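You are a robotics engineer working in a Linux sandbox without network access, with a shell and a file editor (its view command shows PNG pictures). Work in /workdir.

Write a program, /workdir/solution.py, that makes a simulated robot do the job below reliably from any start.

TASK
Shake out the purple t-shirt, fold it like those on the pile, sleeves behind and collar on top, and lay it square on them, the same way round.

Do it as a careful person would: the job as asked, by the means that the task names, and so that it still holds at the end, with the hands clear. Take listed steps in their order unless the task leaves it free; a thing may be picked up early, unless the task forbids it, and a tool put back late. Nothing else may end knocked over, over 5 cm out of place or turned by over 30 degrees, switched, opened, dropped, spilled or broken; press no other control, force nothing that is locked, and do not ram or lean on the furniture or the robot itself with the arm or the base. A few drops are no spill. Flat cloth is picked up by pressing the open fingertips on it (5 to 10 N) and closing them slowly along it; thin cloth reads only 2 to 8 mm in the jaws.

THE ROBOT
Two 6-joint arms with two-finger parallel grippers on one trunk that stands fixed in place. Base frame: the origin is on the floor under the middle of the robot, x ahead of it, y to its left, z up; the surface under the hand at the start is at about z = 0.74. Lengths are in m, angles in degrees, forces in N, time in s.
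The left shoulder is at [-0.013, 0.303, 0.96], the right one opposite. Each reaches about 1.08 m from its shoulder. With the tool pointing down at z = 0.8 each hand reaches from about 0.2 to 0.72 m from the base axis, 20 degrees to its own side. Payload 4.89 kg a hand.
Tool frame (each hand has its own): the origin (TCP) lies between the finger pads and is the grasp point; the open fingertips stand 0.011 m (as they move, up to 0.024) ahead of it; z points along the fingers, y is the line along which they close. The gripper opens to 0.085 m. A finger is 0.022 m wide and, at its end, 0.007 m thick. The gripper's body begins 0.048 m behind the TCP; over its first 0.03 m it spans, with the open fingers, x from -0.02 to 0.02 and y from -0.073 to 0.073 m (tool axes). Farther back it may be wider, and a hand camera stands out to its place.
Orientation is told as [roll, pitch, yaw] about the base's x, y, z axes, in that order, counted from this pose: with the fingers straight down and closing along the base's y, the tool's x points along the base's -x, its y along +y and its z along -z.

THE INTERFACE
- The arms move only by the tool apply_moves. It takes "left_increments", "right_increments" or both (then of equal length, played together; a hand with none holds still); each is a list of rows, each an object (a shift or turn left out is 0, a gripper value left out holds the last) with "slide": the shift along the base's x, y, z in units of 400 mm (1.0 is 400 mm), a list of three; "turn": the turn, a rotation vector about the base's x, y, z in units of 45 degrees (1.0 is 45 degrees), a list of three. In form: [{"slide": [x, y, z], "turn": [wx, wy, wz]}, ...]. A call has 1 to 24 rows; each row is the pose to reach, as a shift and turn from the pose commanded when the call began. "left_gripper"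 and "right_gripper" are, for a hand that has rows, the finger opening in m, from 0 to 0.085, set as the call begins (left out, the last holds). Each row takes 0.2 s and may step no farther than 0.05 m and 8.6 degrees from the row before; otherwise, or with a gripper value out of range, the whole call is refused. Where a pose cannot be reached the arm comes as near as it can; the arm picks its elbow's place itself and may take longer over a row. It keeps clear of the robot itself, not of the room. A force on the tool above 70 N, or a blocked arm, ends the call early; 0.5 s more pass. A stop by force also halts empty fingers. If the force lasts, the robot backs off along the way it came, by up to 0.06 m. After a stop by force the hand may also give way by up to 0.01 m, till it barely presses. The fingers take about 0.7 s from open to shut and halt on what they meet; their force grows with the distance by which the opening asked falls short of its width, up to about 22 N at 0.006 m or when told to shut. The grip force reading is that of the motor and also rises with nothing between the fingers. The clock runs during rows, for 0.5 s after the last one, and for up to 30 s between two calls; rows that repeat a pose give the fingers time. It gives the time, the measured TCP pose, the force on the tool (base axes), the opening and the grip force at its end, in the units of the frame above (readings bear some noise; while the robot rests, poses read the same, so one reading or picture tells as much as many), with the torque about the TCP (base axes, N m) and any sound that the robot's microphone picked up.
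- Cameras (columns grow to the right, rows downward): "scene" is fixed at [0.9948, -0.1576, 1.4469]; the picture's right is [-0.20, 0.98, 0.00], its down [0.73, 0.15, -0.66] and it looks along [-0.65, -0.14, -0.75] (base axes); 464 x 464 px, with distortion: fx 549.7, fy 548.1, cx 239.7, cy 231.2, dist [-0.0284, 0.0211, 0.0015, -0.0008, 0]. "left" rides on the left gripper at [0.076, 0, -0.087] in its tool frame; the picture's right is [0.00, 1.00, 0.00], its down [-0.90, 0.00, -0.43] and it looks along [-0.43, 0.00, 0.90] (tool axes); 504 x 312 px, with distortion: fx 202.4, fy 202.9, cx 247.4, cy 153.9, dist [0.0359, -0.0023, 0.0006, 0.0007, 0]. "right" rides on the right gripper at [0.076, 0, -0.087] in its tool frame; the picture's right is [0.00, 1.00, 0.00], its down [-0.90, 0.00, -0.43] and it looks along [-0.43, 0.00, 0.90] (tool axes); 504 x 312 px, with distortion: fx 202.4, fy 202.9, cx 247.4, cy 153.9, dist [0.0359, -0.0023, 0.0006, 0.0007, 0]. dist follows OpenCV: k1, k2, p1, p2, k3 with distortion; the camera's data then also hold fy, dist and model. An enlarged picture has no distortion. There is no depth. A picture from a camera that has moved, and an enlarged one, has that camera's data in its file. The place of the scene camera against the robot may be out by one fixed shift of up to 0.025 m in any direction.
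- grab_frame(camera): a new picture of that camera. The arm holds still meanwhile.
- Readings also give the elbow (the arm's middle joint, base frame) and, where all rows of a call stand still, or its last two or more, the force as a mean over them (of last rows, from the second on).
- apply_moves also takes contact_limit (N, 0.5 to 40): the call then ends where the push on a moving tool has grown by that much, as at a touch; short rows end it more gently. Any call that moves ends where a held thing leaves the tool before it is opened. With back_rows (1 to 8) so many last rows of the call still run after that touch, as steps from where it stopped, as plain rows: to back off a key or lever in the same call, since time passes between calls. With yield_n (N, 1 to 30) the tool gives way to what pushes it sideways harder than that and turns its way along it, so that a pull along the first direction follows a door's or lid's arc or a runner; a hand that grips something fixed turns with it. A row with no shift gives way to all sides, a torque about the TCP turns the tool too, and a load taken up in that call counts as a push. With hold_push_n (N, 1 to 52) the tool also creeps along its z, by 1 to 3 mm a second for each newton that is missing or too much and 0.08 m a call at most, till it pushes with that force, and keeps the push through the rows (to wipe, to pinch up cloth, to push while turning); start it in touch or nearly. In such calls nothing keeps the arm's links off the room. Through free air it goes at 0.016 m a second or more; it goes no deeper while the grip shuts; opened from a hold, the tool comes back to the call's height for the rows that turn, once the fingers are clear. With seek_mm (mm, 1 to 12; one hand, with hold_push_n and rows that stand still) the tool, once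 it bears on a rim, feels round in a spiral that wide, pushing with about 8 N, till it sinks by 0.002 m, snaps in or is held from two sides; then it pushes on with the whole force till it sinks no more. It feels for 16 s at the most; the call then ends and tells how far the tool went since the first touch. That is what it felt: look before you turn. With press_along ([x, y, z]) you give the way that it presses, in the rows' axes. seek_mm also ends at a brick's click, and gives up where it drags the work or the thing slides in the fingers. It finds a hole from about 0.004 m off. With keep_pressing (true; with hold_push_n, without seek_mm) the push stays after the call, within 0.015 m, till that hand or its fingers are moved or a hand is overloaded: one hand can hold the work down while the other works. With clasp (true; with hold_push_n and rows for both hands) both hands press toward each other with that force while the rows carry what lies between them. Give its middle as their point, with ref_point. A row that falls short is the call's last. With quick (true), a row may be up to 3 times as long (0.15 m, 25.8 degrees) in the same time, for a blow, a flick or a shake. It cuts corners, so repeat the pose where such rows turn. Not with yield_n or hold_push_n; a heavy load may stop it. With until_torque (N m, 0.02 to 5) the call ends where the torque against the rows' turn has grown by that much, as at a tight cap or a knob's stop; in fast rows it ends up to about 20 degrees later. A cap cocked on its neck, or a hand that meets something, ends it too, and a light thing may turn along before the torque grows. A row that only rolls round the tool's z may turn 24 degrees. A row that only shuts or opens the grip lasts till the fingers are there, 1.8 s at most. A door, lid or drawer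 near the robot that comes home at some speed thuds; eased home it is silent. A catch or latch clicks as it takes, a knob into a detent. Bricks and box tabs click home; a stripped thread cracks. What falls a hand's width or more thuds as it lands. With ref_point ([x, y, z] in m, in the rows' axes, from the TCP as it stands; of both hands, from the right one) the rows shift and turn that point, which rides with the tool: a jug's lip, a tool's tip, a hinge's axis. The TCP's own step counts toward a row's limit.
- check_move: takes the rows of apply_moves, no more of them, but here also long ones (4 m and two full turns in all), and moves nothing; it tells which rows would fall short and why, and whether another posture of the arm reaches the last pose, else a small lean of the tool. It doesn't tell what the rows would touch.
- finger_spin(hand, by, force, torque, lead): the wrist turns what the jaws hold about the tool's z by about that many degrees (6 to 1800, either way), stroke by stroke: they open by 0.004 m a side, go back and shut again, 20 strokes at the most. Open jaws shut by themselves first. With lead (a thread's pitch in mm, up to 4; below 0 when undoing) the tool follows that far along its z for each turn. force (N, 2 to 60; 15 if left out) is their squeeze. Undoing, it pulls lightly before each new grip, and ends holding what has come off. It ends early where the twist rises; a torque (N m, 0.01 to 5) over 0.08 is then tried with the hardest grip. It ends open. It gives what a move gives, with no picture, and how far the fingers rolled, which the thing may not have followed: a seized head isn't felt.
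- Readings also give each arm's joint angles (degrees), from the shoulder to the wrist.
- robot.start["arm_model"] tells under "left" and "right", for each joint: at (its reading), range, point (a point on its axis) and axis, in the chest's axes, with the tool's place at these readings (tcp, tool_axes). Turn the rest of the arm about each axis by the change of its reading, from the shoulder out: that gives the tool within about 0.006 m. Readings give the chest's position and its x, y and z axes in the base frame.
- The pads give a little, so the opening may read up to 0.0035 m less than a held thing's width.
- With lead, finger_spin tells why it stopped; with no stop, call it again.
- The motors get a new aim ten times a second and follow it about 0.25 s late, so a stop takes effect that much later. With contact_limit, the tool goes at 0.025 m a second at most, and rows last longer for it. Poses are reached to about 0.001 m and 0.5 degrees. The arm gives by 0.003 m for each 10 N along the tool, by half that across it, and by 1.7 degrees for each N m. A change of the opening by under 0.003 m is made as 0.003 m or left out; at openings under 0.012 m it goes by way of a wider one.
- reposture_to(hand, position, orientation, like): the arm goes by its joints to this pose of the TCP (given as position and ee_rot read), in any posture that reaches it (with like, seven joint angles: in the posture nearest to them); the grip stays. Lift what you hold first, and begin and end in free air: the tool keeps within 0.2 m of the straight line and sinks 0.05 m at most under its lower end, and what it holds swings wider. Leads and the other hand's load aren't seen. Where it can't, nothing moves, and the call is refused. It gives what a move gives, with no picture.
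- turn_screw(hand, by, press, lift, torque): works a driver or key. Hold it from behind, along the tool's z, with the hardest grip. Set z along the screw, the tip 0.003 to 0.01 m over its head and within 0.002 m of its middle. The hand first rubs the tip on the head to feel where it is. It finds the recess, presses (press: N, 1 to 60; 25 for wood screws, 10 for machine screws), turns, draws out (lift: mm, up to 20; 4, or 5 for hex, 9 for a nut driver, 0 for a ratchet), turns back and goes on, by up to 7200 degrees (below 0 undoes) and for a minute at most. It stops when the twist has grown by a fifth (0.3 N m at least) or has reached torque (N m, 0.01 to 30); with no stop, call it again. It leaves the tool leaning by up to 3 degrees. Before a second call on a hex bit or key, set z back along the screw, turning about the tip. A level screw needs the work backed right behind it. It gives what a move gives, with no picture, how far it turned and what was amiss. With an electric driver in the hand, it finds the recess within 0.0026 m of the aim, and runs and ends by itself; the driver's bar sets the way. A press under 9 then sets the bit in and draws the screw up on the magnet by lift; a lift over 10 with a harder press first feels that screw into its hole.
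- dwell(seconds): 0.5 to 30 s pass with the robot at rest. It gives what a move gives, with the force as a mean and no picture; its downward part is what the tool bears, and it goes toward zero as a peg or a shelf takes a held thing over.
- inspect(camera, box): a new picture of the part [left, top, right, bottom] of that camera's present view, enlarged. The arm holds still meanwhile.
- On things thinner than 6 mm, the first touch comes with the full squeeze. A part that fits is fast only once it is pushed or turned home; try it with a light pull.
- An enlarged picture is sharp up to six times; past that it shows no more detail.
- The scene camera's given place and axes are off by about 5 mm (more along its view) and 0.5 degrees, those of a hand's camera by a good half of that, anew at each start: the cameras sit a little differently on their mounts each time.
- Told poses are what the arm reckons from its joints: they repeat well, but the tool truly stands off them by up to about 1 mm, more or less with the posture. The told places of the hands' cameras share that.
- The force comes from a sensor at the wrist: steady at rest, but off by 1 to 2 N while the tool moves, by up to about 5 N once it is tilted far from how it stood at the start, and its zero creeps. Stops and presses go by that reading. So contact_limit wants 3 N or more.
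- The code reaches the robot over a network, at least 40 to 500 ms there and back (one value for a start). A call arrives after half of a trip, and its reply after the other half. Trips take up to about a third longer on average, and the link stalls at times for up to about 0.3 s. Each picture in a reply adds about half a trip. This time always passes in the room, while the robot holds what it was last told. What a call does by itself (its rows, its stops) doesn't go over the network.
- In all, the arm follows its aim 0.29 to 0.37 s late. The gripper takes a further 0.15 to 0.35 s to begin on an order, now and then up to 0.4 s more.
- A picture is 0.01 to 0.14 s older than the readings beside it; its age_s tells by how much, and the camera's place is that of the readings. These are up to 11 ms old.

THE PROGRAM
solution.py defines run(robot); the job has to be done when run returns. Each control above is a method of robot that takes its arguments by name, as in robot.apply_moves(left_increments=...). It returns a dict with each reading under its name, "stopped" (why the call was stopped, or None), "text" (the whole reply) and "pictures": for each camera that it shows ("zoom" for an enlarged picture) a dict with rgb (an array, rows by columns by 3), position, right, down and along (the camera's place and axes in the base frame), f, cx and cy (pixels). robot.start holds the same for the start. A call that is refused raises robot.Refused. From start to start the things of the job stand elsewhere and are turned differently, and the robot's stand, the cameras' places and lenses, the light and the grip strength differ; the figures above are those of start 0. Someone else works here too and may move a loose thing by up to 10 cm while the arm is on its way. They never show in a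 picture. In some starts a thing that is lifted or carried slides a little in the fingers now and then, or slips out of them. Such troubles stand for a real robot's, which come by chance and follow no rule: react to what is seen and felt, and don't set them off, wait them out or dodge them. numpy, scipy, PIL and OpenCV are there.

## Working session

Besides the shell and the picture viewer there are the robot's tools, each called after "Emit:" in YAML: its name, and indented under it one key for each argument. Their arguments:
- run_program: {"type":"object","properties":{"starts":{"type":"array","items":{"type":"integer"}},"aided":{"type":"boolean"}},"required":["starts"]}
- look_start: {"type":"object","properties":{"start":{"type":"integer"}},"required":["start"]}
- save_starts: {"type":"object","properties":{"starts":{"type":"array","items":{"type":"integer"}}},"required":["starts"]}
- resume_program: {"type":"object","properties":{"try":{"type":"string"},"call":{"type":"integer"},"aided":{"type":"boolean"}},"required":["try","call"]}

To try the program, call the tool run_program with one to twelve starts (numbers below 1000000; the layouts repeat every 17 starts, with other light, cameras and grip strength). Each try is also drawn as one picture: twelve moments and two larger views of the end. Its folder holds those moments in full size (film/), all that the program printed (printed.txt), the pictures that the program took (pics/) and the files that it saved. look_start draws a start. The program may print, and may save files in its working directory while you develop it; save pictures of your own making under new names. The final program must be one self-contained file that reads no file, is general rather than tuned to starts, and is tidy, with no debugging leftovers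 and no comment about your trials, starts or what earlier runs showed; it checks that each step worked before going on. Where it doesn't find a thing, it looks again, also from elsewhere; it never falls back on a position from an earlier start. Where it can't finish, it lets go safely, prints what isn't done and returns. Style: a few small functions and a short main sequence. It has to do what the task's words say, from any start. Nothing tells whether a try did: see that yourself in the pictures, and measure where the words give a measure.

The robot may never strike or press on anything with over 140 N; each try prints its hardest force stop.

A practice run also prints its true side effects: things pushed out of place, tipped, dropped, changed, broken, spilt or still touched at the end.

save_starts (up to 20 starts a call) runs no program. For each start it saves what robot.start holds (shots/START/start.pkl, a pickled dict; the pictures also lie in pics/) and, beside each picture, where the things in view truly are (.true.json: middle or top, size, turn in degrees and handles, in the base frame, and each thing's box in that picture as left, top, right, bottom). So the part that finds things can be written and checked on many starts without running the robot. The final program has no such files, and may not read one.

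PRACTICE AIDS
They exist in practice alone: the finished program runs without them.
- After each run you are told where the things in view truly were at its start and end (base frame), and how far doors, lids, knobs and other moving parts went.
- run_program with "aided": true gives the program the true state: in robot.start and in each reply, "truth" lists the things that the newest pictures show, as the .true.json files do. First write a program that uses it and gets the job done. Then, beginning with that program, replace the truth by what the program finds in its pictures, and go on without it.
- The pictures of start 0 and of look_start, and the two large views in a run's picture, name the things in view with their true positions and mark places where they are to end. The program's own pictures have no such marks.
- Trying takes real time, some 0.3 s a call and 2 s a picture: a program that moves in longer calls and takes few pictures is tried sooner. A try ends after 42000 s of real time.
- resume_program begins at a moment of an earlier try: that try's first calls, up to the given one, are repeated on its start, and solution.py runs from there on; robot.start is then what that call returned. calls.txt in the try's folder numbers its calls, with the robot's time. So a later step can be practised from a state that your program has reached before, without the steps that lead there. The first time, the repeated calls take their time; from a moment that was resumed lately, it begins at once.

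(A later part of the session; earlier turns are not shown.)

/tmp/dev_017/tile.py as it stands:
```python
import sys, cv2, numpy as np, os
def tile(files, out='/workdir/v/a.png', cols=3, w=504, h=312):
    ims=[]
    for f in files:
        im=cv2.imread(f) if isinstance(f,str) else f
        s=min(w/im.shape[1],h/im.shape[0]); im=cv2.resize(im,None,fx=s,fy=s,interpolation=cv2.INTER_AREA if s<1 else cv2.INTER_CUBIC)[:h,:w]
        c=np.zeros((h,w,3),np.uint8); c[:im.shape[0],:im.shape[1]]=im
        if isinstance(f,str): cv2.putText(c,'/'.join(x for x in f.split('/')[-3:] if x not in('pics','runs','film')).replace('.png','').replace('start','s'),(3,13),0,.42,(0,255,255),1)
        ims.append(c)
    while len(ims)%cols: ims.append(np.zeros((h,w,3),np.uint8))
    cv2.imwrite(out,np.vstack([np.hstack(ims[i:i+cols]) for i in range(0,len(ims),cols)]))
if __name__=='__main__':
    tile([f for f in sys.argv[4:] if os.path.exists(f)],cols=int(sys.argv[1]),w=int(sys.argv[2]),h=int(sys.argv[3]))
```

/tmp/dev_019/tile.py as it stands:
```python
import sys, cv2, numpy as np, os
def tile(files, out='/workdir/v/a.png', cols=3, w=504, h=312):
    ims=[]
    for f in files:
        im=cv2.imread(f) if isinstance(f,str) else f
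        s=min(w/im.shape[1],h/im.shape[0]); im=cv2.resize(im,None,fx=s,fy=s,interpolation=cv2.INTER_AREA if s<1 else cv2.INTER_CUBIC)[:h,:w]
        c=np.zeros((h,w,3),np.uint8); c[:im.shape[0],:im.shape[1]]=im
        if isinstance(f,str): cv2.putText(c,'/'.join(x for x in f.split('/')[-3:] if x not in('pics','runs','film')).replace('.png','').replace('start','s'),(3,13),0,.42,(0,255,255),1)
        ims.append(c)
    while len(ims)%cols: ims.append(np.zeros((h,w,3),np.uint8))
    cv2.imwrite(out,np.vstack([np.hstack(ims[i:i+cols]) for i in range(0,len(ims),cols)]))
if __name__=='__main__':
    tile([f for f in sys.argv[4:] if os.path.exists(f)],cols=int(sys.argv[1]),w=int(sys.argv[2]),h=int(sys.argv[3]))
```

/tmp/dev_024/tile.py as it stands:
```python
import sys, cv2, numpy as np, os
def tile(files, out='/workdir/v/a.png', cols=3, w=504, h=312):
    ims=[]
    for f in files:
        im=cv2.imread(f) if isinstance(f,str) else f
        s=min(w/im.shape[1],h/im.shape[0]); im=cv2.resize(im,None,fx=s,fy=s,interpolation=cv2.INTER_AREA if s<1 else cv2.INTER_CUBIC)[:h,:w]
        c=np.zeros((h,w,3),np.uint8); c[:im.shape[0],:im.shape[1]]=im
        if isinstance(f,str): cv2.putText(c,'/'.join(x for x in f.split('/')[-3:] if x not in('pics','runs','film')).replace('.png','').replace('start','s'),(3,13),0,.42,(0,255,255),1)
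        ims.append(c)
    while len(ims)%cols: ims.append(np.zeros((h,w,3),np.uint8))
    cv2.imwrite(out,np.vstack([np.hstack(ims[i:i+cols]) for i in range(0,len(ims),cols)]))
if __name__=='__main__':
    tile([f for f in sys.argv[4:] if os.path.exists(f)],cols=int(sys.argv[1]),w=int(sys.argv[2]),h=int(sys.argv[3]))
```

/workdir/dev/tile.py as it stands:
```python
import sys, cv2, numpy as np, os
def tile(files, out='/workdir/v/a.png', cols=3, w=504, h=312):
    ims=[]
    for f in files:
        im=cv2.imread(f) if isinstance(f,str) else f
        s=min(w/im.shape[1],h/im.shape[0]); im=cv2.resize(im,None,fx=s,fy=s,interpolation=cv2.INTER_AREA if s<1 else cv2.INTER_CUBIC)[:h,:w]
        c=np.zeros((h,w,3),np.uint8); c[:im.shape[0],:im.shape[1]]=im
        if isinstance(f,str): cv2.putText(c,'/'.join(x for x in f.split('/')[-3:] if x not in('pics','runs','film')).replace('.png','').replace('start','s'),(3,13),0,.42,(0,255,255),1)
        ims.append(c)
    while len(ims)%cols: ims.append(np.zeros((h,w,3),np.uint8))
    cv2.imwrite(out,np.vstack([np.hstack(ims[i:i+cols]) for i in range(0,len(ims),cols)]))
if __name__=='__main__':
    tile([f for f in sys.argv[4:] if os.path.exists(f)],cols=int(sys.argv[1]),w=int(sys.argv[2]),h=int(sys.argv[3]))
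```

```bash
cd /workdir; for s in 55 43; do echo == $s; sed "s/{'centre.*//" runs/025_start$s/log.txt | grep -v SHORT | cut -c1-230 | head -130; done
```

```text
== 55
 {'package': 0.228, 'half_top': 0.135, 'half_z': 0.03, 'half_bite': 0.036, 'half_lean': 30, 'half_depth': 0.012, 'half_stroke': 0.025, 'hang': [(0.95, 0.86), (0.62, 0.7), (0.31, 0.42), (0.125, 0.19), (0, 0)], 'stack_lean': 40, 'st
   2.7   see purple 1 call 2 [0.693, -0.396] area 0.0247 emblem 0 whole True 
  15.2   see pink 1 call 10 [0.433, -0.666] area 0.0362 emblem 51 whole True 
  15.2   rect [0.433, -0.665] -33.0 [0.175, 0.208] extent [[-0.09, -0.106], [0.091, 0.111]]
  15.2   pile [0.433, -0.665] -33.0
  25.9   see purple 2 call 12 [0.693, -0.396] area 0.0251 emblem 0 whole True 
  25.9   hem None 1
  25.9 draw_out call 12
  25.9   plan [[0.623, -0.468]] (10, [([0.816, -0.668], 114)]) cpu 11.0
  25.9       right closing 15 from [0.623, -0.468, 0.0, 0.0, 0.0, -75.341] to [0.816, -0.668, 0.012, 0.0, 0.0, -75.341] leans [0, 0, 0, 0, 0, 7, 0, 0, 0, 0, 0]
  38.5   pinch True ('right', 0.004, [0.02, 0.005, 0.007], [-2.1, -1.1, 7.0])
  52.7   release ('right', 0.004, [0.0, 0.0, 0.001])
  58.5   see purple 3 call 25 [0.744, -0.489] area 0.0443 emblem 26 whole True 
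  58.5   hem ([0.693, -0.538], 38) 0.0128
  58.5 lay_by_tips call 25
  58.5   plan [[0.686, -0.326], [0.809, -0.675]] (159, [([0.832, -0.428], 184)]) cpu 1.9
  58.5       left closing -96 from [0.686, -0.326, 0.0, -22.386, 2.261, -5.766] to [0.82, -0.265, 0.012, -28.341, 17.938, -22.344] leans [22, 27, 21, 17, 11, 21, 11, 7, 7, 17, 34]
  58.5       right closing 108 from [0.809, -0.675, 0.0, 0.0, 0.0, 18.387] to [0.844, -0.591, 0.012, 0.0, 0.0, 1.81] leans [0, 0, 0, 0, 0, 0, 0, 0, 0, 0, 0]
  73.5   pinch True ('left', 0.0024, [-0.004, -0.014, 0.007], [1.1, 0.5, 6.6]) ('right', 0.0044, [-0.004, 0.017, 0.004], [0.7, -2.4, 7.1])
  85.1   release ('left', 0.0024, [-0.0, 0.0, 0.0]) ('right', 0.0044, [-0.0, -0.0, 0.0])
  92.2   see purple 4 call 37 [0.689, -0.427] area 0.0894 emblem 11 whole True 
  92.2   hem ([0.542, -0.415], -3) 0.0041
  92.2 lay_by_hem call 37
  92.2   plan [[0.569, -0.277], [0.556, -0.549]] (631, [([0.544, -0.556], 44)]) cpu 1.7
  92.2       left closing -93 from [0.569, -0.277, 0.0, -7.491, 0.369, -2.819] to [0.45, -0.459, 0.012, 0.738, 14.982, 44.169] leans [8, 8, 17, 27, 37, 48, 34, 17, 11, 8, 15]
  92.2       right closing 87 from [0.556, -0.549, 0.0, 0.0, 0.0, -2.819] to [0.638, -0.653, 0.012, 0.0, 0.0, 44.169] leans [0, 0, 8, 15, 38, 46, 34, 17, 8, 0, 0]
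 109.4   pinch True ('left', 0.0033, [-0.001, -0.013, 0.004], [-0.2, 2.0, 7.7]) ('right', 0.0033, [0.002, 0.013, 0.004], [-0.1, -2.2, 7.1])
 126.6   release ('left', 0.0029, [-0.0, 0.0, 0.001]) ('right', 0.0033, [-0.001, -0.001, 0.001])
 130.2    route 7 tight 0.025 cost 39
 134.6   see purple 5 call 50 [0.678, -0.427] area 0.1294 emblem 35 whole True 
 134.6   hem ([0.528, -0.567], 44) 0.004
 134.6 lay_by_hem call 50
 134.6   plan [[0.447, -0.465], [0.624, -0.651]] (588, [([0.864, -0.316], 214)]) cpu 1.9
 134.6       left closing 44 from [0.447, -0.465, 0.0, -10.347, 10.86, -46.386] to [0.782, -0.196, 0.012, -21.207, 0.513, -55.699] leans [15, 17, 31, 40, 44, 54, 40, 24, 8, 11, 21]
 134.6       right closing 44 from [0.624, -0.651, 0.0, 0.0, 0.0, -46.386] to [0.946, -0.436, 0.012, 0.0, 0.0, -55.699] leans [0, 0, 8, 22, 15, 15, 30, 15, 8, 0, 0]
 134.6    route 7 tight 0.056 cost 135
 153.4   pinch True ('left', 0.002, [0.009, 0.009, 0.005], [-1.5, -1.7, 6.1]) ('right', 0.002, [0.01, 0.01, 0.003], [-1.6, -1.5, 7.1])
 166.8   release ('left', 0.002, [0.0, 0.0, 0.0]) ('right', 0.002, [-0.001, 0.0, -0.0])
 173.8   see purple 6 call 64 [0.702, -0.429] area 0.1347 emblem 0 whole True 
 173.8   hem ([0.869, -0.299], 216) 0.006
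 173.8   flat None [0.469, 0.421]
 173.8 lay_by_hem call 64
 173.8   plan [[0.921, -0.42], [0.772, -0.196]] (575, [([0.864, -0.316], 214)]) cpu 1.7
 173.8       right closing 126 from [0.921, -0.42, 0.0, 0.0, 0.0, 35.759] to [0.94, -0.428, 0.012, 0.0, 0.0, 35.658] leans [0, 0, 0, 0, 0, 0, 0, 0, 0, 0, 0]
 173.8       left closing -74 from [0.772, -0.196, 0.0, -14.436, -4.074, -164.241] to [0.788, -0.204, 0.012, -11.292, 12.399, -164.342] leans [15, 17, 24, 38, 46, 64, 46, 22, 15, 15, 17]
 191.3   pinch True ('right', 0.0035, [-0.007, 0.01, 0.004], [1.3, -2.0, 6.9]) ('left', 0.0029, [0.002, -0.011, 0.005], [-0.4, 2.1, 7.3])
 206.4   release ('right', 0.0035, [-0.001, -0.001, -0.0]) ('left', 0.0029, [-0.0, -0.001, -0.0])
 214.3   see purple 7 call 76 [0.723, -0.436] area 0.1323 emblem 0 whole True 
 214.3   hem ([0.889, -0.309], 216) 0.0046
 214.3   flat ([0.89, -0.313], 217) [0.393, 0.425]
 214.3 fold_sides call 76
 214.3   flap -1 hem [0.138, 0.02] 0.068
 214.3   flap -1 sleeve [0.187, 0.281] 0.112
 214.3   plan [[0.791, -0.215], [0.553, -0.334]] (179, []) cpu 0.8
 214.3       left closing -73 from [0.791, -0.215, 0.0, -28.644, -8.918, 17.294] to [0.844, -0.272, 0.018, -30.401, 21.955, 17.294] leans [30, 21, 24, 27, 31, 34, 38]
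 214.3       right closing -53 from [0.553, -0.334, 0.0, -5.967, -4.544, 37.294] to [0.654, -0.467, 0.028, 13.633, -17.9, 37.294] leans [8, 8, 8, 15, 22, 22, 22]
 214.3    route 7 tight 0.036 cost 65
 233.8   pinch True ('left', 0.0033, [-0.001, -0.009, 0.008], [1.0, 1.2, 7.1]) ('right', 0.0044, [0.01, -0.012, 0.005], [-1.6, 1.3, 7.5])
 237.8   release ('left', 0.0033, [-0.001, 0.0, -0.005]) ('right', 0.0044, [-0.0, -0.0, -0.002])
 244.8   see purple 8 call 86 [0.744, -0.464] area 0.0998 emblem 0 whole True 
 244.8   frame [0.889, -0.307] 217.9
 244.8   flap 1 hem [0.125, 0.02] 0.061
 244.8   flap 1 sleeve [0.174, 0.288] 0.097
 244.8   plan [[0.95, -0.417], [0.769, -0.621]] None cpu 0.9
 244.8   flap 1 sleeve [0.174, 0.288] 0.097
 244.8   plan [[0.769, -0.621]] (5, []) cpu 0.1
 244.8       right closing 128 from [0.769, -0.621, 0.0, 0.0, 0.0, 37.916] to [0.68, -0.507, 0.038, -13.827, 17.75, 37.916] leans [0, 8, 8, 15, 22, 22, 22]
 254.6   pinch True ('right', 0.0035, [-0.008, 0.011, 0.005], [0.6, -2.0, 6.0])
 258.4   release ('right', 0.0035, [-0.0, 0.0, -0.003])
 264.2   see purple 9 call 95 [0.739, -0.44] area 0.0762 emblem 0 whole True 
 264.2   frame [0.888, -0.307] 218.8
 264.2   flap 1 hem [0.134, 0.051] 0.053
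 264.2   plan [[0.932, -0.444]] (3, []) cpu 0.5
 264.2       right closing 129 from [0.932, -0.444, 0.0, 0.0, 0.0, 38.828] to [0.916, -0.361, 0.018, -4.702, 5.843, 38.828] leans [0, 0, 0, 8, 8, 8, 8]
 278.6   pinch True ('right', 0.0035, [-0.008, 0.01, 0.004], [0.9, -2.2, 6.7])
 281.2   release ('right', 0.0035, [-0.001, 0.001, -0.004])
 287.0   see purple 10 call 104 [0.732, -0.437] area 0.0722 emblem 0 whole True 
 287.0   frame [0.89, -0.306] 218.7
 287.0 fold_in_half call 104
 287.0   strip [0.903, -0.319] -144.9 [[-0.084, 0.082], [-0.094, 0.084], [-0.094, 0.084], [-0.088, 0.086], [-0.086, 0.088]]
 287.0   plan [[0.934, -0.377], [0.854, -0.273]] (320, []) cpu 0.6
 287.0       right closing -145 from [0.934, -0.377, 0.0, 0.0, 0.0, 125.118] to [0.651, -0.576, 0.034, -18.404, -12.943, 125.118] leans [0, 8, 8, 15, 22, 22, 22]
 287.0       left closing -105 from [0.854, -0.273, 0.0, -50.739, 13.484, -194.882] to [0.579, -0.477, 0.034, -32.39, 24.128, -194.882] leans [52, 40, 40, 40, 34, 34, 40]
 304.3   pinch True ('right', 0.0073, [-0.014, -0.009, 0.005], [2.1, 1.1, 6.8]) ('left', 0.0035, [-0.007, -0.008, 0.013], [0.9, 1.1, 7.8])
 308.9   release ('right', 0.0029, [-0.001, -0.001, -0.005]) ('left', 0.0033, [-0.001, -0.001, -0.005])
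 316.5   see purple 11 call 114 [0.645, -0.497] area 0.0389 emblem 0 whole True 
 319.3   see pink 11 call 116 [0.433, -0.666] area 0.036 emblem 50 whole True 
 319.3   rect [0.432, -0.666] -33.0 [0.174, 0.208] extent [[-0.089, -0.107], [0.091, 0.11]]
 319.3   pile [0.432, -0.666] -33.0
 319.3   rect [0.643, -0.497] -141.0 [0.184, 0.215] extent [[-0.098, -0.11], [0.097, 0.116]]
 319.3   overhang [[-0.233, -0.101], [0.275, 0.082]]
 319.3 plan_hang call 116
 319.3   plan [[0.756, -0.496], [0.668, -0.387]] None cpu 0.9
 319.3 plan_hang call 116
 319.3   plan [[0.708, -0.445]] (30, []) cpu 0.1
 319.3       right closing -141 from [0.708, -0.445, 0.0, 0.0, 0.0, -51.0] to [0.396, -0.642, 0.067, -18.88, 23.314, -123.0] leans [0, 0, 0, 0, 0, 0, 8, 17, 24, 31, 31, 30]
 332.5   pinch True ('right', 0.0064, [-0.022, -0.018, 0.007], [2.9, 1.7, 11.9])
 337.9   peek call 122
 343.8   release ('right', 0.0059, [0.001, 0.0, -0.0])
 350.8   see purple 12 call 130 [0.432, -0.67] area 0.0405 emblem 35 whole True 
 350.8   pile [0.435, -0.671] -33.9
 350.8   rect [0.434, -0.669] -33.0 [0.184, 0.227] extent [[-0.097, -0.118], [0.099, 0.119]]
 350.8   overhang [[-0.004, 0.001], [-0.001, -0.004]]
 350.8   rect [0.434, -0.669] -33.0 [0.184, 0.227] extent [[-0.097, -0.118], [0.099, 0.119]]
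 350.8   untidy [0.11, 0.23, 0.22, 0.37, 0.33]
 353.6 end
== 43
 {'package': 0.228, 'half_top': 0.135, 'half_z': 0.03, 'half_bite': 0.036, 'half_lean': 30, 'half_depth': 0.012, 'half_stroke': 0.025, 'hang': [(0.95, 0.86), (0.62, 0.7), (0.31, 0.42), (0.125, 0.19), (0, 0)], 'stack_lean': 40, 'st
   2.5   see purple 1 call 2 [0.678, -0.324] area 0.0276 emblem 0 whole True 
  13.3   see pink 1 call 10 [0.448, -0.595] area 0.0378 emblem 53 whole True 
  13.3   rect [0.447, -0.594] -31.0 [0.179, 0.212] extent [[-0.092, -0.109], [0.092, 0.114]]
  13.3   pile [0.447, -0.594] -31.0
  24.2   see purple 2 call 12 [0.678, -0.324] area 0.0279 emblem 0 whole True 
  24.2   hem ([0.747, -0.325], 176) 0.0279
  24.2 draw_out call 12
  24.2   plan [[0.71, -0.222]] (22, [([0.656, -0.14], 274)]) cpu 11.8
  24.2       right closing -130 from [0.71, -0.222, 0.0, 0.0, 0.0, -39.753] to [0.656, -0.14, 0.012, 0.0, 0.0, -39.753] leans [0, 0, 0, 0, 8, 22, 8, 0, 0, 0, 0]
  35.4   pinch True ('right', 0.0026, [-0.012, -0.015, 0.004], [1.7, 2.3, 8.2])
  49.5   release ('right', 0.0026, [0.0, 0.0, 0.0])
  54.9   see purple 3 call 25 [0.67, -0.371] area 0.0527 emblem 0 whole True 
  54.9   hem ([0.603, -0.363], -8) 0.02
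  54.9 lay_by_tips call 25
  54.9   plan [[0.625, -0.571], [0.657, -0.131]] (74, [([0.864, -0.332], 204)]) cpu 1.7
  54.9       right closing 71 from [0.625, -0.571, 0.0, 0.0, 0.0, -19.341] to [0.946, -0.512, 0.012, 0.0, 0.0, 7.92] leans [0, 0, 0, 0, 0, 0, 0, 0, 0, 0, 0]
  54.9       left closing -107 from [0.657, -0.131, 0.0, 0.0, 0.0, -16.538] to [0.782, -0.152, 0.012, -7.19, 2.135, 10.723] leans [0, 0, 0, 8, 11, 21, 11, 0, 0, 0, 8]
  67.7   pinch True ('right', 0.0035, [0.007, 0.019, 0.004], [-1.9, -1.6, 8.4]) ('left', 0.0029, [-0.004, -0.018, 0.004], [0.7, 2.0, 8.5])
  78.8   release ('right', 0.0035, [0.001, 0.0, -0.0]) ('left', 0.0029, [0.0, 0.0, -0.001])
  85.8   see purple 4 call 37 [0.745, -0.386] area 0.086 emblem 18 whole True 
  85.8   hem ([0.603, -0.396], 5) 0.0098
  85.8 lay_by_tips call 37
  85.8   plan [[0.647, -0.544], [0.789, -0.14]] (109, [([0.864, -0.332], 204)]) cpu 1.8
  85.8       right closing 62 from [0.647, -0.544, 0.0, 0.0, 0.0, -27.684] to [0.943, -0.507, 0.012, 0.0, 0.0, 15.576] leans [0, 0, 0, 0, 0, 0, 0, 0, 0, 0, 0]
  85.8       left closing -112 from [0.789, -0.14, 0.0, -27.882, 11.072, -21.659] to [0.785, -0.157, 0.012, -6.97, 2.768, 21.601] leans [30, 15, 7, 11, 11, 21, 11, 0, 0, 0, 7]
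 101.9   pinch True ('right', 0.0038, [0.01, 0.017, 0.003], [-0.7, -1.6, 6.1]) ('left', 0.0032, [-0.006, -0.017, 0.007], [2.0, 3.3, 6.9])
 114.6   release ('right', 0.0038, [-0.0, -0.001, -0.0]) ('left', 0.0032, [-0.001, -0.0, 0.001])
 121.9   see purple 5 call 49 [0.727, -0.394] area 0.0933 emblem 0 whole True 
 121.9   hem ([0.586, -0.441], 19) 0.002
 121.9 lay_by_hem call 49
 121.9   plan [[0.557, -0.299], [0.654, -0.572]] (509, [([0.576, -0.524], 54)]) cpu 1.9
 121.9       left closing -71 from [0.557, -0.299, 0.0, -7.074, -2.493, 19.412] to [0.466, -0.445, 0.012, -4.985, 14.147, 54.207] leans [7, 7, 11, 21, 27, 37, 21, 11, 8, 8, 15]
 121.9       right closing 109 from [0.654, -0.572, 0.0, 0.0, 0.0, 19.412] to [0.686, -0.603, 0.012, 0.0, 0.0, 54.207] leans [0, 0, 8, 15, 38, 46, 38, 15, 8, 0, 0]
 133.6   pinch True ('left', 0.0019, [0.005, -0.013, 0.003], [-0.2, 1.9, 6.6]) ('right', 0.0019, [-0.004, 0.013, 0.003], [0.6, -1.2, 6.1])
 150.2   release ('left', 0.0019, [-0.0, -0.0, 0.0]) ('right', 0.0019, [-0.0, 0.0, -0.0])
 153.5    route 7 tight 0.039 cost 58
 161.7   see purple 6 call 63 [0.691, -0.362] area 0.1376 emblem 0 whole True 
 161.7   hem ([0.565, -0.537], 54) 0.0037
 161.7   flat ([0.564, -0.535], 55) [0.4, 0.438]
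 161.7 fold_sides call 63
 161.7   flap 1 hem [0.132, 0.016] 0.062
 161.7   flap 1 sleeve [0.172, 0.309] 0.096
 161.7   plan [[0.465, -0.446], [0.601, -0.183]] (62, []) cpu 1.3
 161.7       right closing -35 from [0.465, -0.446, 0.0, 0.0, 0.0, 54.881] to [0.522, -0.49, 0.018, 6.135, -4.315, 54.881] leans [0, 0, 0, 7, 7, 7, 7]
 161.7       left closing -35 from [0.601, -0.183, 0.0, 0.0, 0.0, -125.119] to [0.713, -0.262, 0.028, -1.82, 10.449, -125.119] leans [0, 0, 0, 0, 7, 11, 11]
 175.4   pinch True ('right', 0.0029, [0.012, -0.009, 0.003], [-1.8, 1.6, 6.3]) ('left', 0.0038, [0.013, -0.008, 0.005], [-2.0, 1.1, 7.1])
 178.2   release ('right', 0.0029, [0.0, -0.0, -0.002]) ('left', 0.0035, [0.001, 0.0, -0.004])
 184.3   see purple 7 call 72 [0.712, -0.382] area 0.1103 emblem 0 whole True 
 184.3   frame [0.556, -0.532] 54.0
 184.3   flap -1 hem [0.148, 0.019] 0.068
 184.3   flap -1 sleeve [0.199, 0.329] 0.123
 184.3   plan [[0.687, -0.604], [0.91, -0.383]] None cpu 0.5
 184.3   flap -1 sleeve [0.199, 0.329] 0.123
 184.3   plan [[0.91, -0.383]] (5, []) cpu 0.1
 184.3       right closing 144 from [0.91, -0.383, 0.0, 0.0, 0.0, 53.986] to [0.756, -0.271, 0.038, -18.2, 13.23, 53.986] leans [0, 8, 8, 15, 22, 22, 22]
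 192.9   pinch True ('right', 0.0035, [-0.01, 0.008, 0.003], [2.0, -0.8, 6.7])
 196.2   release ('right', 0.0035, [-0.001, 0.001, -0.004])
 201.5   see purple 8 call 81 [0.677, -0.371] area 0.0807 emblem 0 whole True 
 201.5   frame [0.556, -0.531] 53.8
 201.5   flap -1 hem [0.136, 0.046] 0.055
 201.5   plan [[0.693, -0.574]] (4, []) cpu 0.4
 201.5       right closing 144 from [0.693, -0.574, 0.0, 0.0, 0.0, 53.772] to [0.611, -0.557, 0.018, -6.05, 4.432, 53.772] leans [0, 0, 0, 8, 8, 8, 8]
 214.3   pinch True ('right', 0.0029, [-0.011, 0.009, 0.002], [1.4, -0.7, 6.6])
 216.6   release ('right', 0.0029, [-0.0, 0.0, -0.004])
 221.7   see purple 9 call 90 [0.673, -0.37] area 0.0796 emblem 0 whole True 
 221.7   frame [0.543, -0.529] 51.4
 221.7 fold_in_half call 90
 221.7   strip [0.551, -0.536] 53.5 [[-0.099, 0.098], [-0.101, 0.1], [-0.093, 0.095], [-0.089, 0.09], [-0.088, 0.089]]
 221.7   plan [[0.506, -0.486], [0.608, -0.57]] None cpu 0.5
 221.7   plan [[0.499, -0.482], [0.615, -0.574]] (128, []) cpu 0.2
 221.7       left closing 13 from [0.499, -0.482, 0.0, -5.252, 21.878, -76.501] to [0.722, -0.195, 0.034, 11.084, 18.087, -76.501] leans [22, 22, 15, 15, 17, 21, 21]
 221.7       right closing 53 from [0.615, -0.574, 0.0, 12.058, -8.923, -36.501] to [0.832, -0.28, 0.034, 18.087, -13.384, -36.501] leans [15, 17, 24, 24, 24, 22, 22]
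 238.2   pinch True ('left', 0.0038, [0.013, 0.003, 0.007], [-1.1, -0.5, 7.8]) ('right', 0.0048, [0.011, 0.014, 0.006], [-1.3, -1.4, 8.0])
 243.2   release ('left', 0.0038, [0.001, 0.001, -0.006]) ('right', 0.0048, [-0.0, 0.001, -0.004])
 246.7    route 4 tight 0.054 cost 55
 251.7   see purple 10 call 100 [0.734, -0.274] area 0.0397 emblem 0 whole True 
 254.3   see pink 10 call 102 [0.448, -0.595] area 0.0378 emblem 54 whole True 
 254.3   rect [0.447, -0.594] -31.0 [0.178, 0.213] extent [[-0.092, -0.109], [0.092, 0.114]]
 254.3   pile [0.447, -0.594] -31.0
 254.3   rect [0.734, -0.273] 48.0 [0.195, 0.206] extent [[-0.101, -0.105], [0.099, 0.114]]
 254.3   overhang [[-0.409, -0.091], [0.439, 0.068]]
 254.3 plan_hang call 102
 254.3   plan [[0.622, -0.284], [0.734, -0.385]] None cpu 1.0
 254.3 plan_hang call 102
 254.3   plan [[0.678, -0.335]] (40, []) cpu 0.2
 254.3       right closing 48 from [0.678, -0.335, 0.0, 0.0, 0.0, -42.0] to [0.405, -0.569, 0.067, -16.721, 15.055, 59.0] leans [0, 0, 0, 0, 0, 0, 8, 15, 22, 30, 30, 22]
 264.1   pinch True ('right', 0.0051, [0.018, 0.018, 0.006], [-2.5, -2.1, 12.1])
 270.6   peek call 108
 275.6   release ('right', 0.0048, [-0.0, 0.001, -0.0])
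 281.7   see purple 11 call 116 [0.464, -0.591] area 0.0357 emblem 28 whole True 
 281.7   pile [0.448, -0.595] -31.5
 281.7   rect [0.469, -0.589] -28.0 [0.184, 0.217] extent [[-0.094, -0.115], [0.098, 0.122]]
 281.7   overhang [[-0.016, -0.022], [0.015, 0.011]]
 281.7   rect [0.469, -0.589] -28.0 [0.184, 0.217] extent [[-0.094, -0.115], [0.098, 0.122]]
 281.7   untidy [0.14, 0.15, 0.92, 0.69, 0.54]
 281.7 plan_tug call 116
 281.7   plan [[0.419, -0.48], [0.352, -0.608]] (179, []) cpu 0.9
 281.7       left closing -28 from [0.419, -0.48, 0.042, 10.563, 19.866, -118.0] to [0.416, -0.483, 0.064, -16.345, 17.185, -118.0] leans [22, 21, 24, 24]
 281.7       right closing -28 from [0.352, -0.608, 0.042, -7.042, -13.244, -118.0] to [0.334, -0.616, 0.064, -64.38, -25.229, -118.0] leans [15, 27, 64, 69]
 293.9   pinch False ('left', 0.0, [0.014, 0.001, -0.009], [-0.8, -0.6, 0.4]) ('right', 0.0064, [0.017, -0.009, 0.008], [-4.5, 3.8, 10.8])
 293.9   release ('left', 0.0, [0.017, 0.004, -0.031]) ('right', 0.0064, [0.034, -0.001, -0.014])
 302.1   see purple 12 call 125 [0.469, -0.6] area 0.0367 emblem 33 whole True 
 302.1   pile [0.454, -0.602] -32.6
 302.1   rect [0.473, -0.598] -31.0 [0.19, 0.215] extent [[-0.099, -0.113], [0.105, 0.118]]
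 302.1   overhang [[-0.013, -0.021], [0.018, 0.009]]
 302.1   rect [0.473, -0.598] -31.0 [0.19, 0.215] extent [[-0.099, -0.113], [0.105, 0.118]]
 302.1   untidy [0.37, 0.25, 0.84, 0.54, 0.48]
 302.1 plan_tug call 125
 302.1   plan [[0.432, -0.486], [0.355, -0.614]] (130, []) cpu 0.7
 302.1       left closing -31 from [0.432, -0.486, 0.042, 15.451, 25.715, -121.0] to [0.427, -0.488, 0.064, -15.423, 18.017, -121.0] leans [30, 21, 24, 24]
 302.1       right closing -31 from [0.355, -0.614, 0.042, -3.863, -6.429, -121.0] to [0.34, -0.625, 0.064, -51.458, -12.83, -121.0] leans [8, 21, 53, 53]
 315.0   pinch False ('left', 0.0, [0.013, 0.001, -0.008], [-0.5, 0.1, 2.1]) ('right', 0.0067, [0.016, -0.009, 0.007], [-4.7, 2.7, 9.2])
 315.0   release ('left', 0.0, [0.018, 0.003, -0.03]) ('right', 0.0067, [0.031, 0.002, -0.015])
 323.2   see purple 13 call 134 [0.476, -0.597] area 0.0389 emblem 42 whole True 
 323.2   pile [0.458, -0.603] -32.4
 323.2   rect [0.479, -0.594] -30.0 [0.199, 0.215] extent [[-0.105, -0.112], [0.107, 0.118]]
 323.2   overhang [[-0.014, -0.021], [0.025, 0.009]]
 323.2   rect [0.479, -0.594] -30.0 [0.199, 0.215] extent [[-0.105, -0.112], [0.107, 0.118]]
 323.2   untidy [0.72, 0.25, 0.74, 0.56, 0.33]
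 323.2 plan_tug call 134
 323.2   plan [[0.438, -0.479], [0.359, -0.617]] (165, []) cpu 0.7
 323.2       left closing -30 from [0.438, -0.479, 0.042, 15.0, 25.981, -120.0] to [0.432, -0.485, 0.064, -22.231, 21.495, -120.0] leans [30, 21, 24, 31]
 323.2       right closing -30 from [0.359, -0.617, 0.042, -3.75, -6.495, -120.0] to [0.341, -0.63, 0.064, -67.966, -12.721, -120.0] leans [7, 21, 53, 69]
 337.0   pinch False ('left', 0.0403, [0.0, 0.001, -0.022], [-0.3, 1.3, 4.2]) ('right', 0.0403, [0.001, -0.0, 0.005], [0.4, 0.1, 9.5])
 337.0   release ('left', 0.0403, [0.006, 0.007, -0.044]) ('right', 0.0403, [0.019, 0.013, -0.017])
 339.8    route 7 tight 0.021 cost 35
 344.0   see purple 14 call 144 [0.475, -0.595] area 0.0386 emblem 40 whole True 
 344.0   pile [0.456, -0.604] -33.1
 344.0   rect [0.478, -0.594] -32.0 [0.195, 0.213] extent [[-0.1, -0.109], [0.107, 0.118]]
```

```bash
cd /workdir; fs=""; for s in 43 36 45 55 47 61; do for c in scene right left; do fs="$fs $(ls runs/025_start$s/p*_$c.png | head -1)"; done; done; python3 dev/tile.py 6 330 300 $fs; for s in 36 45 47 61 31 63 49; do echo == $s; sed "s/{'centre.*//" runs/025_start$s/log.txt | grep -v SHORT | grep -A14 -m1 plan_hang | cut -c1-200; done
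```

```text
== 36
 438.5 plan_hang call 185
 438.5   plan [[0.689, -0.406], [0.614, -0.29]] None cpu 0.9
 438.5 plan_hang call 185
 438.5   plan [[0.648, -0.351]] (35, []) cpu 0.2
 438.5       right closing -147 from [0.648, -0.351, 0.0, 0.0, 0.0, -57.0] to [0.389, -0.583, 0.067, -12.254, 18.87, -134.0] leans [0, 0, 0, 0, 0, 0, 8, 15, 22, 30, 30, 22]
 448.7   pinch True ('right', 0.0085, [-0.023, -0.016, 0.008], [2.8, 1.5, 14.1])
 453.5   peek call 190
 457.7   release ('right', 0.007, [0.0, -0.0, 0.0])
 464.9   see purple 19 call 198 [0.428, -0.621] area 0.0347 emblem 23 whole True 
 464.9   pile [0.414, -0.61] -44.0
 464.9   rect [0.43, -0.625] -41.0 [0.185, 0.203] extent [[-0.098, -0.107], [0.101, 0.115]]
 464.9   overhang [[-0.001, -0.034], [-0.002, 0.011]]
 464.9   rect [0.43, -0.625] -41.0 [0.185, 0.203] extent [[-0.098, -0.107], [0.101, 0.115]]
 464.9   untidy [0.16, 0.73, 0.62, 0.67, 0.57]
 464.9 plan_tug call 198
== 45
 355.9 plan_hang call 141
 355.9   plan [[0.744, -0.401], [0.646, -0.288]] None cpu 0.9
 355.9 plan_hang call 141
 355.9   plan [[0.691, -0.348]] (33, []) cpu 0.2
 355.9       right closing -139 from [0.691, -0.348, 0.0, 0.0, 0.0, -49.0] to [0.437, -0.494, 0.067, -18.942, 33.222, -149.0] leans [0, 0, 0, 0, 0, 0, 8, 15, 24, 31, 38, 38]
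 366.0   pinch True ('right', 0.008, [-0.02, -0.02, 0.007], [2.2, 2.4, 12.9])
 372.6   peek call 147
 377.6   release ('right', 0.0069, [-0.001, 0.001, 0.0])
 384.6   see purple 14 call 155 [0.461, -0.539] area 0.0378 emblem 36 whole True 
 384.6   pile [0.461, -0.538] -54.5
 384.6   rect [0.463, -0.541] -59.0 [0.182, 0.217] extent [[-0.095, -0.113], [0.097, 0.122]]
 384.6   overhang [[-0.006, -0.007], [0.001, -0.001]]
 384.6   rect [0.463, -0.541] -59.0 [0.182, 0.217] extent [[-0.095, -0.113], [0.097, 0.122]]
 384.6   untidy [0.06, 0.16, 0.38, 0.66, 0.19]
 386.8 end
== 47
 505.2 plan_hang call 203
 505.2   plan [[0.696, -0.402], [0.599, -0.294]] (323, []) cpu 0.8
 505.2       right closing -138 from [0.696, -0.402, 0.0, 0.0, 0.0, -48.0] to [0.367, -0.606, 0.067, -21.184, 1.11, -113.0] leans [0, 0, 0, 0, 0, 0, 0, 11, 17, 27, 27, 21]
 505.2       left closing -138 from [0.599, -0.294, 0.0, -25.092, 27.868, -48.0] to [0.424, -0.472, 0.067, -13.945, 37.905, -113.0] leans [38, 38, 38, 38, 38, 38, 53, 47, 47, 40, 40, 40]
 505.2    route 4 tight 0.042 cost 74
 524.1   pinch True ('right', 0.0088, [-0.018, -0.016, 0.008], [2.5, 2.1, 12.1]) ('left', 0.0052, [-0.018, -0.016, 0.009], [0.5, 0.4, 12.3])
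 529.0   peek call 209
 533.6   release ('right', 0.0076, [0.001, -0.0, 0.0]) ('left', 0.0044, [-0.0, -0.0, -0.0])
 546.1 end
== 61
 207.2 plan_hang call 86
 207.2   plan [[0.763, 0.212], [0.656, 0.164]] None cpu 1.1
 207.2 plan_hang call 86
 207.2   plan [[0.712, 0.183]] (33, []) cpu 0.2
 207.2       right closing -66 from [0.712, 0.183, 0.0, 0.0, 0.0, 24.0] to [0.705, -0.18, 0.067, -37.308, -8.401, -76.0] leans [0, 0, 0, 0, 0, 0, 8, 15, 24, 31, 38, 38]
 217.8   pinch True ('right', 0.0083, [0.014, -0.025, 0.009], [-1.5, 2.7, 12.9])
 223.4   peek call 91
 228.1   release ('right', 0.0077, [-0.0, -0.001, 0.0])
 235.3   see purple 9 call 99 [0.763, -0.17] area 0.0317 emblem 45 whole True 
 235.3   pile [0.746, -0.17] 14.0
 235.3   rect [0.766, -0.169] 102.0 [0.212, 0.156] extent [[-0.119, -0.082], [0.11, 0.085]]
 235.3   overhang [[-0.014, -0.028], [-0.018, 0.012]]
 235.3   rect [0.766, -0.169] 102.0 [0.212, 0.156] extent [[-0.119, -0.082], [0.11, 0.085]]
 235.3   untidy [1.22, 2.59, 0.35, 0.66, 0.34]
 235.3 plan_tug call 99
== 31
 317.2 plan_hang call 119
 317.2   plan [[0.728, -0.438], [0.651, -0.315]] (260, []) cpu 0.8
 317.2       right closing -148 from [0.728, -0.438, 0.0, 0.0, 0.0, 122.0] to [0.296, -0.558, 0.067, 2.386, 10.335, 48.0] leans [0, 0, 0, 0, 0, 0, 8, 15, 22, 22, 17, 11]
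 317.2       left closing -148 from [0.651, -0.315, 0.0, -7.949, 12.721, -58.0] to [0.392, -0.451, 0.067, -7.151, 39.751, -132.0] leans [15, 17, 17, 17, 24, 38, 60, 52, 38, 38, 40, 40]
 317.2    route 4 tight 0.041 cost 74
 332.4   pinch True ('right', 0.0078, [-0.02, -0.012, 0.008], [1.7, 2.2, 12.7]) ('left', 0.0067, [-0.019, -0.013, 0.01], [2.1, 1.4, 11.7])
 337.9   peek call 125
 343.4   release ('right', 0.007, [-0.0, 0.0, 0.001]) ('left', 0.0063, [0.0, -0.0, -0.0])
 350.8   see purple 12 call 133 [0.387, -0.553] area 0.0444 emblem 38 whole True 
 350.8   pile [0.398, -0.553] -42.0
 350.8   rect [0.386, -0.552] -44.0 [0.203, 0.224] extent [[-0.107, -0.116], [0.108, 0.121]]
 350.8   overhang [[0.016, 0.008], [-0.0, -0.012]]
 350.8   rect [0.386, -0.552] -44.0 [0.203, 0.224] extent [[-0.107, -0.116], [0.108, 0.121]]
 350.8   untidy [0.88, 0.1, 0.19, 0.47, 0.02]
 353.4 end
== 63
 266.8 plan_hang call 115
 266.8   plan [[0.728, -0.351], [0.645, -0.218]] (323, []) cpu 0.8
 266.8       right closing -148 from [0.728, -0.351, 0.0, 0.0, 0.0, -58.0] to [0.378, -0.622, 0.067, -27.03, 0.798, -112.0] leans [0, 0, 0, 0, 0, 0, 0, 11, 21, 27, 27, 27]
 266.8       left closing -148 from [0.645, -0.218, 0.0, -15.898, 25.441, -58.0] to [0.436, -0.478, 0.067, -13.512, 35.776, -112.0] leans [30, 30, 30, 30, 30, 31, 60, 60, 45, 46, 46, 38]
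 266.8    route 4 tight 0.042 cost 73
 280.2   pinch True ('right', 0.0083, [-0.019, -0.012, 0.008], [2.7, 2.1, 11.6]) ('left', 0.006, [-0.019, -0.013, 0.008], [1.4, 0.7, 11.5])
 285.1   peek call 120
 290.3   release ('right', 0.0077, [0.0, 0.0, 0.001]) ('left', 0.0048, [0.0, -0.0, 0.0])
 297.6   see purple 15 call 128 [0.471, -0.579] area 0.0409 emblem 36 whole True 
 297.6   pile [0.478, -0.582] -22.6
 297.6   rect [0.471, -0.578] -26.0 [0.203, 0.209] extent [[-0.107, -0.107], [0.107, 0.114]]
 297.6   overhang [[0.004, 0.0], [0.006, -0.016]]
 297.6   rect [0.471, -0.578] -26.0 [0.203, 0.209] extent [[-0.107, -0.107], [0.107, 0.114]]
 297.6   untidy [0.87, 0.47, 0.29, 0.48, 0.11]
 300.2 end
== 49
 295.4 plan_hang call 128
 295.4   plan [[0.666, -0.001], [0.732, 0.14]] (18, []) cpu 0.8
 295.4       right closing 155 from [0.666, -0.001, 0.0, 0.0, 0.0, 65.0] to [0.513, -0.265, 0.067, -33.987, 15.848, 66.0] leans [0, 0, 0, 0, 0, 0, 8, 15, 22, 30, 38, 38]
 295.4       left closing 155 from [0.732, 0.14, 0.0, 0.0, 0.0, -115.0] to [0.576, -0.122, 0.067, -33.987, 15.848, -114.0] leans [0, 0, 0, 0, 0, 7, 15, 15, 22, 30, 38, 38]
 295.4    route 7 tight 0.044 cost 77
 308.5   pinch True ('right', 0.0068, [-0.021, 0.011, 0.008], [2.4, -1.0, 11.7]) ('left', 0.0032, [-0.021, 0.009, 0.009], [2.4, -2.2, 11.4])
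 313.7   peek call 133
 318.6   release ('right', 0.0064, [-0.0, -0.0, -0.0]) ('left', 0.0028, [0.0, -0.0, 0.0])
 321.8    route 4 tight 0.043 cost 39
 327.3   see purple 13 call 141 [0.62, -0.227] area 0.0439 emblem 39 whole True 
 327.3   pile [0.626, -0.233] -24.4
 327.3   rect [0.62, -0.225] -26.0 [0.213, 0.213] extent [[-0.109, -0.111], [0.113, 0.114]]
 327.3   overhang [[0.006, 0.002], [0.017, -0.015]]
 327.3   rect [0.62, -0.225] -26.0 [0.213, 0.213] extent [[-0.109, -0.111], [0.113, 0.114]]
 327.3   untidy [1.28, 0.32, 0.27, 0.39, 0.32]
```

View /workdir/v/a.png

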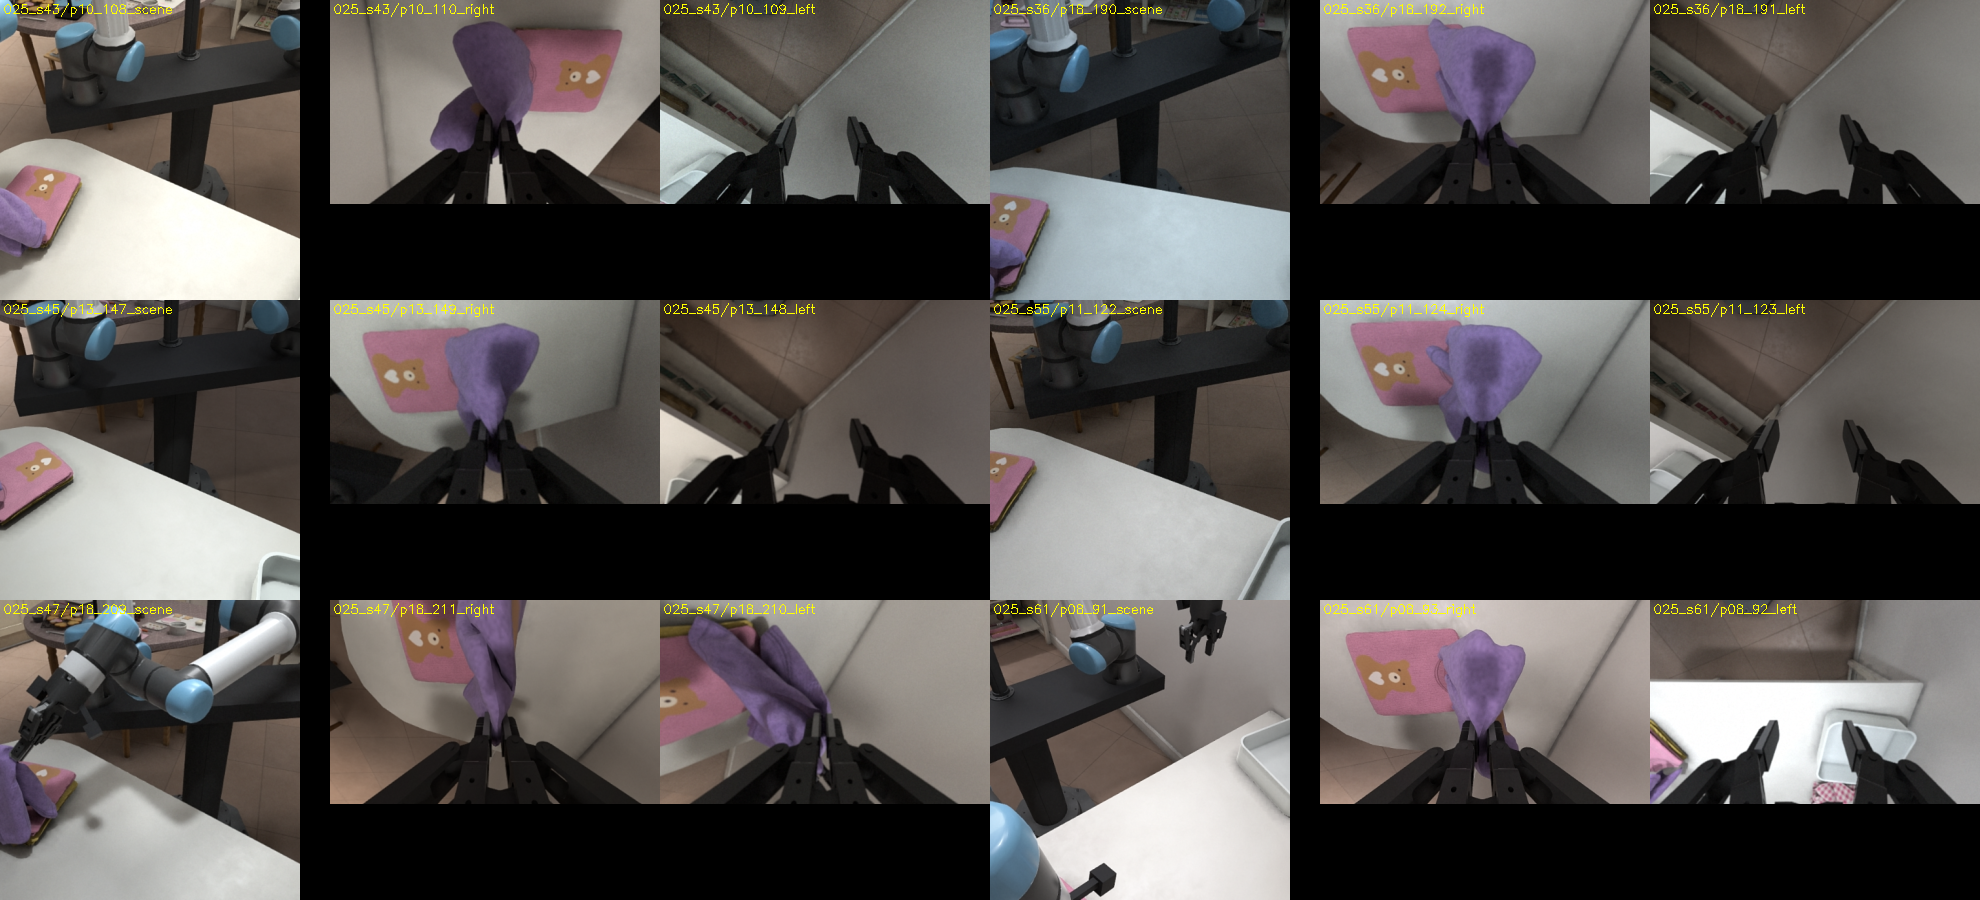

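```bash
cd /workdir; cp -r dev /tmp/dev_025; cat dev/x3.py; sed -n 95,104p runs/025_start43/calls.txt | cut -c1-150; sed -n 180,186p runs/025_start36/calls.txt | cut -c1-150; ls runs/025_start43/pics | tail -30 | tr '\n' ' '
```

```text
def experiment(robot):
    V["cap"] = 1e9
    arms = Arms(robot); table = Table(arms)
    cloth = find(arms, "purple", table.shirt_at, 0.008)
    try:
        cloth, frame = fold_in_half(arms, table, cloth, Frame([0.884, -0.268], -141.1))
        stack(arms, table, cloth, frame)
    except Unfinished as reason:
        print("Not done:", reason)
95 238.2 s apply_moves
96 243.2 s apply_moves
97 244.9 s apply_moves
98 246.7 s apply_moves
99 251.7 s apply_moves
100 251.8 s grab_frame
101 254.3 s apply_moves
102 254.5 s grab_frame
103 258.0 s apply_moves
104 259.5 s apply_moves
180 428.9 s apply_moves
181 434.3 s apply_moves
182 436.4 s apply_moves
183 436.4 s grab_frame
184 438.5 s apply_moves
185 438.6 s grab_frame
186 441.9 s apply_moves
065_right.json 065_right.png 083_right.json 083_right.png 094_right.json 094_right.png 105_right.json 105_right.png 115_right.json 115_right.png 127_right.json 127_right.png 129_right.json 129_right.png 137_scene.json 137_scene.png 138_left.json 138_left.png 139_right.json 139_right.png 144_right.json 144_right.png 155_right.json 155_right.png 165_right.json 165_right.png 176_right.json 176_right.png 187_right.json 187_right.png 
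```

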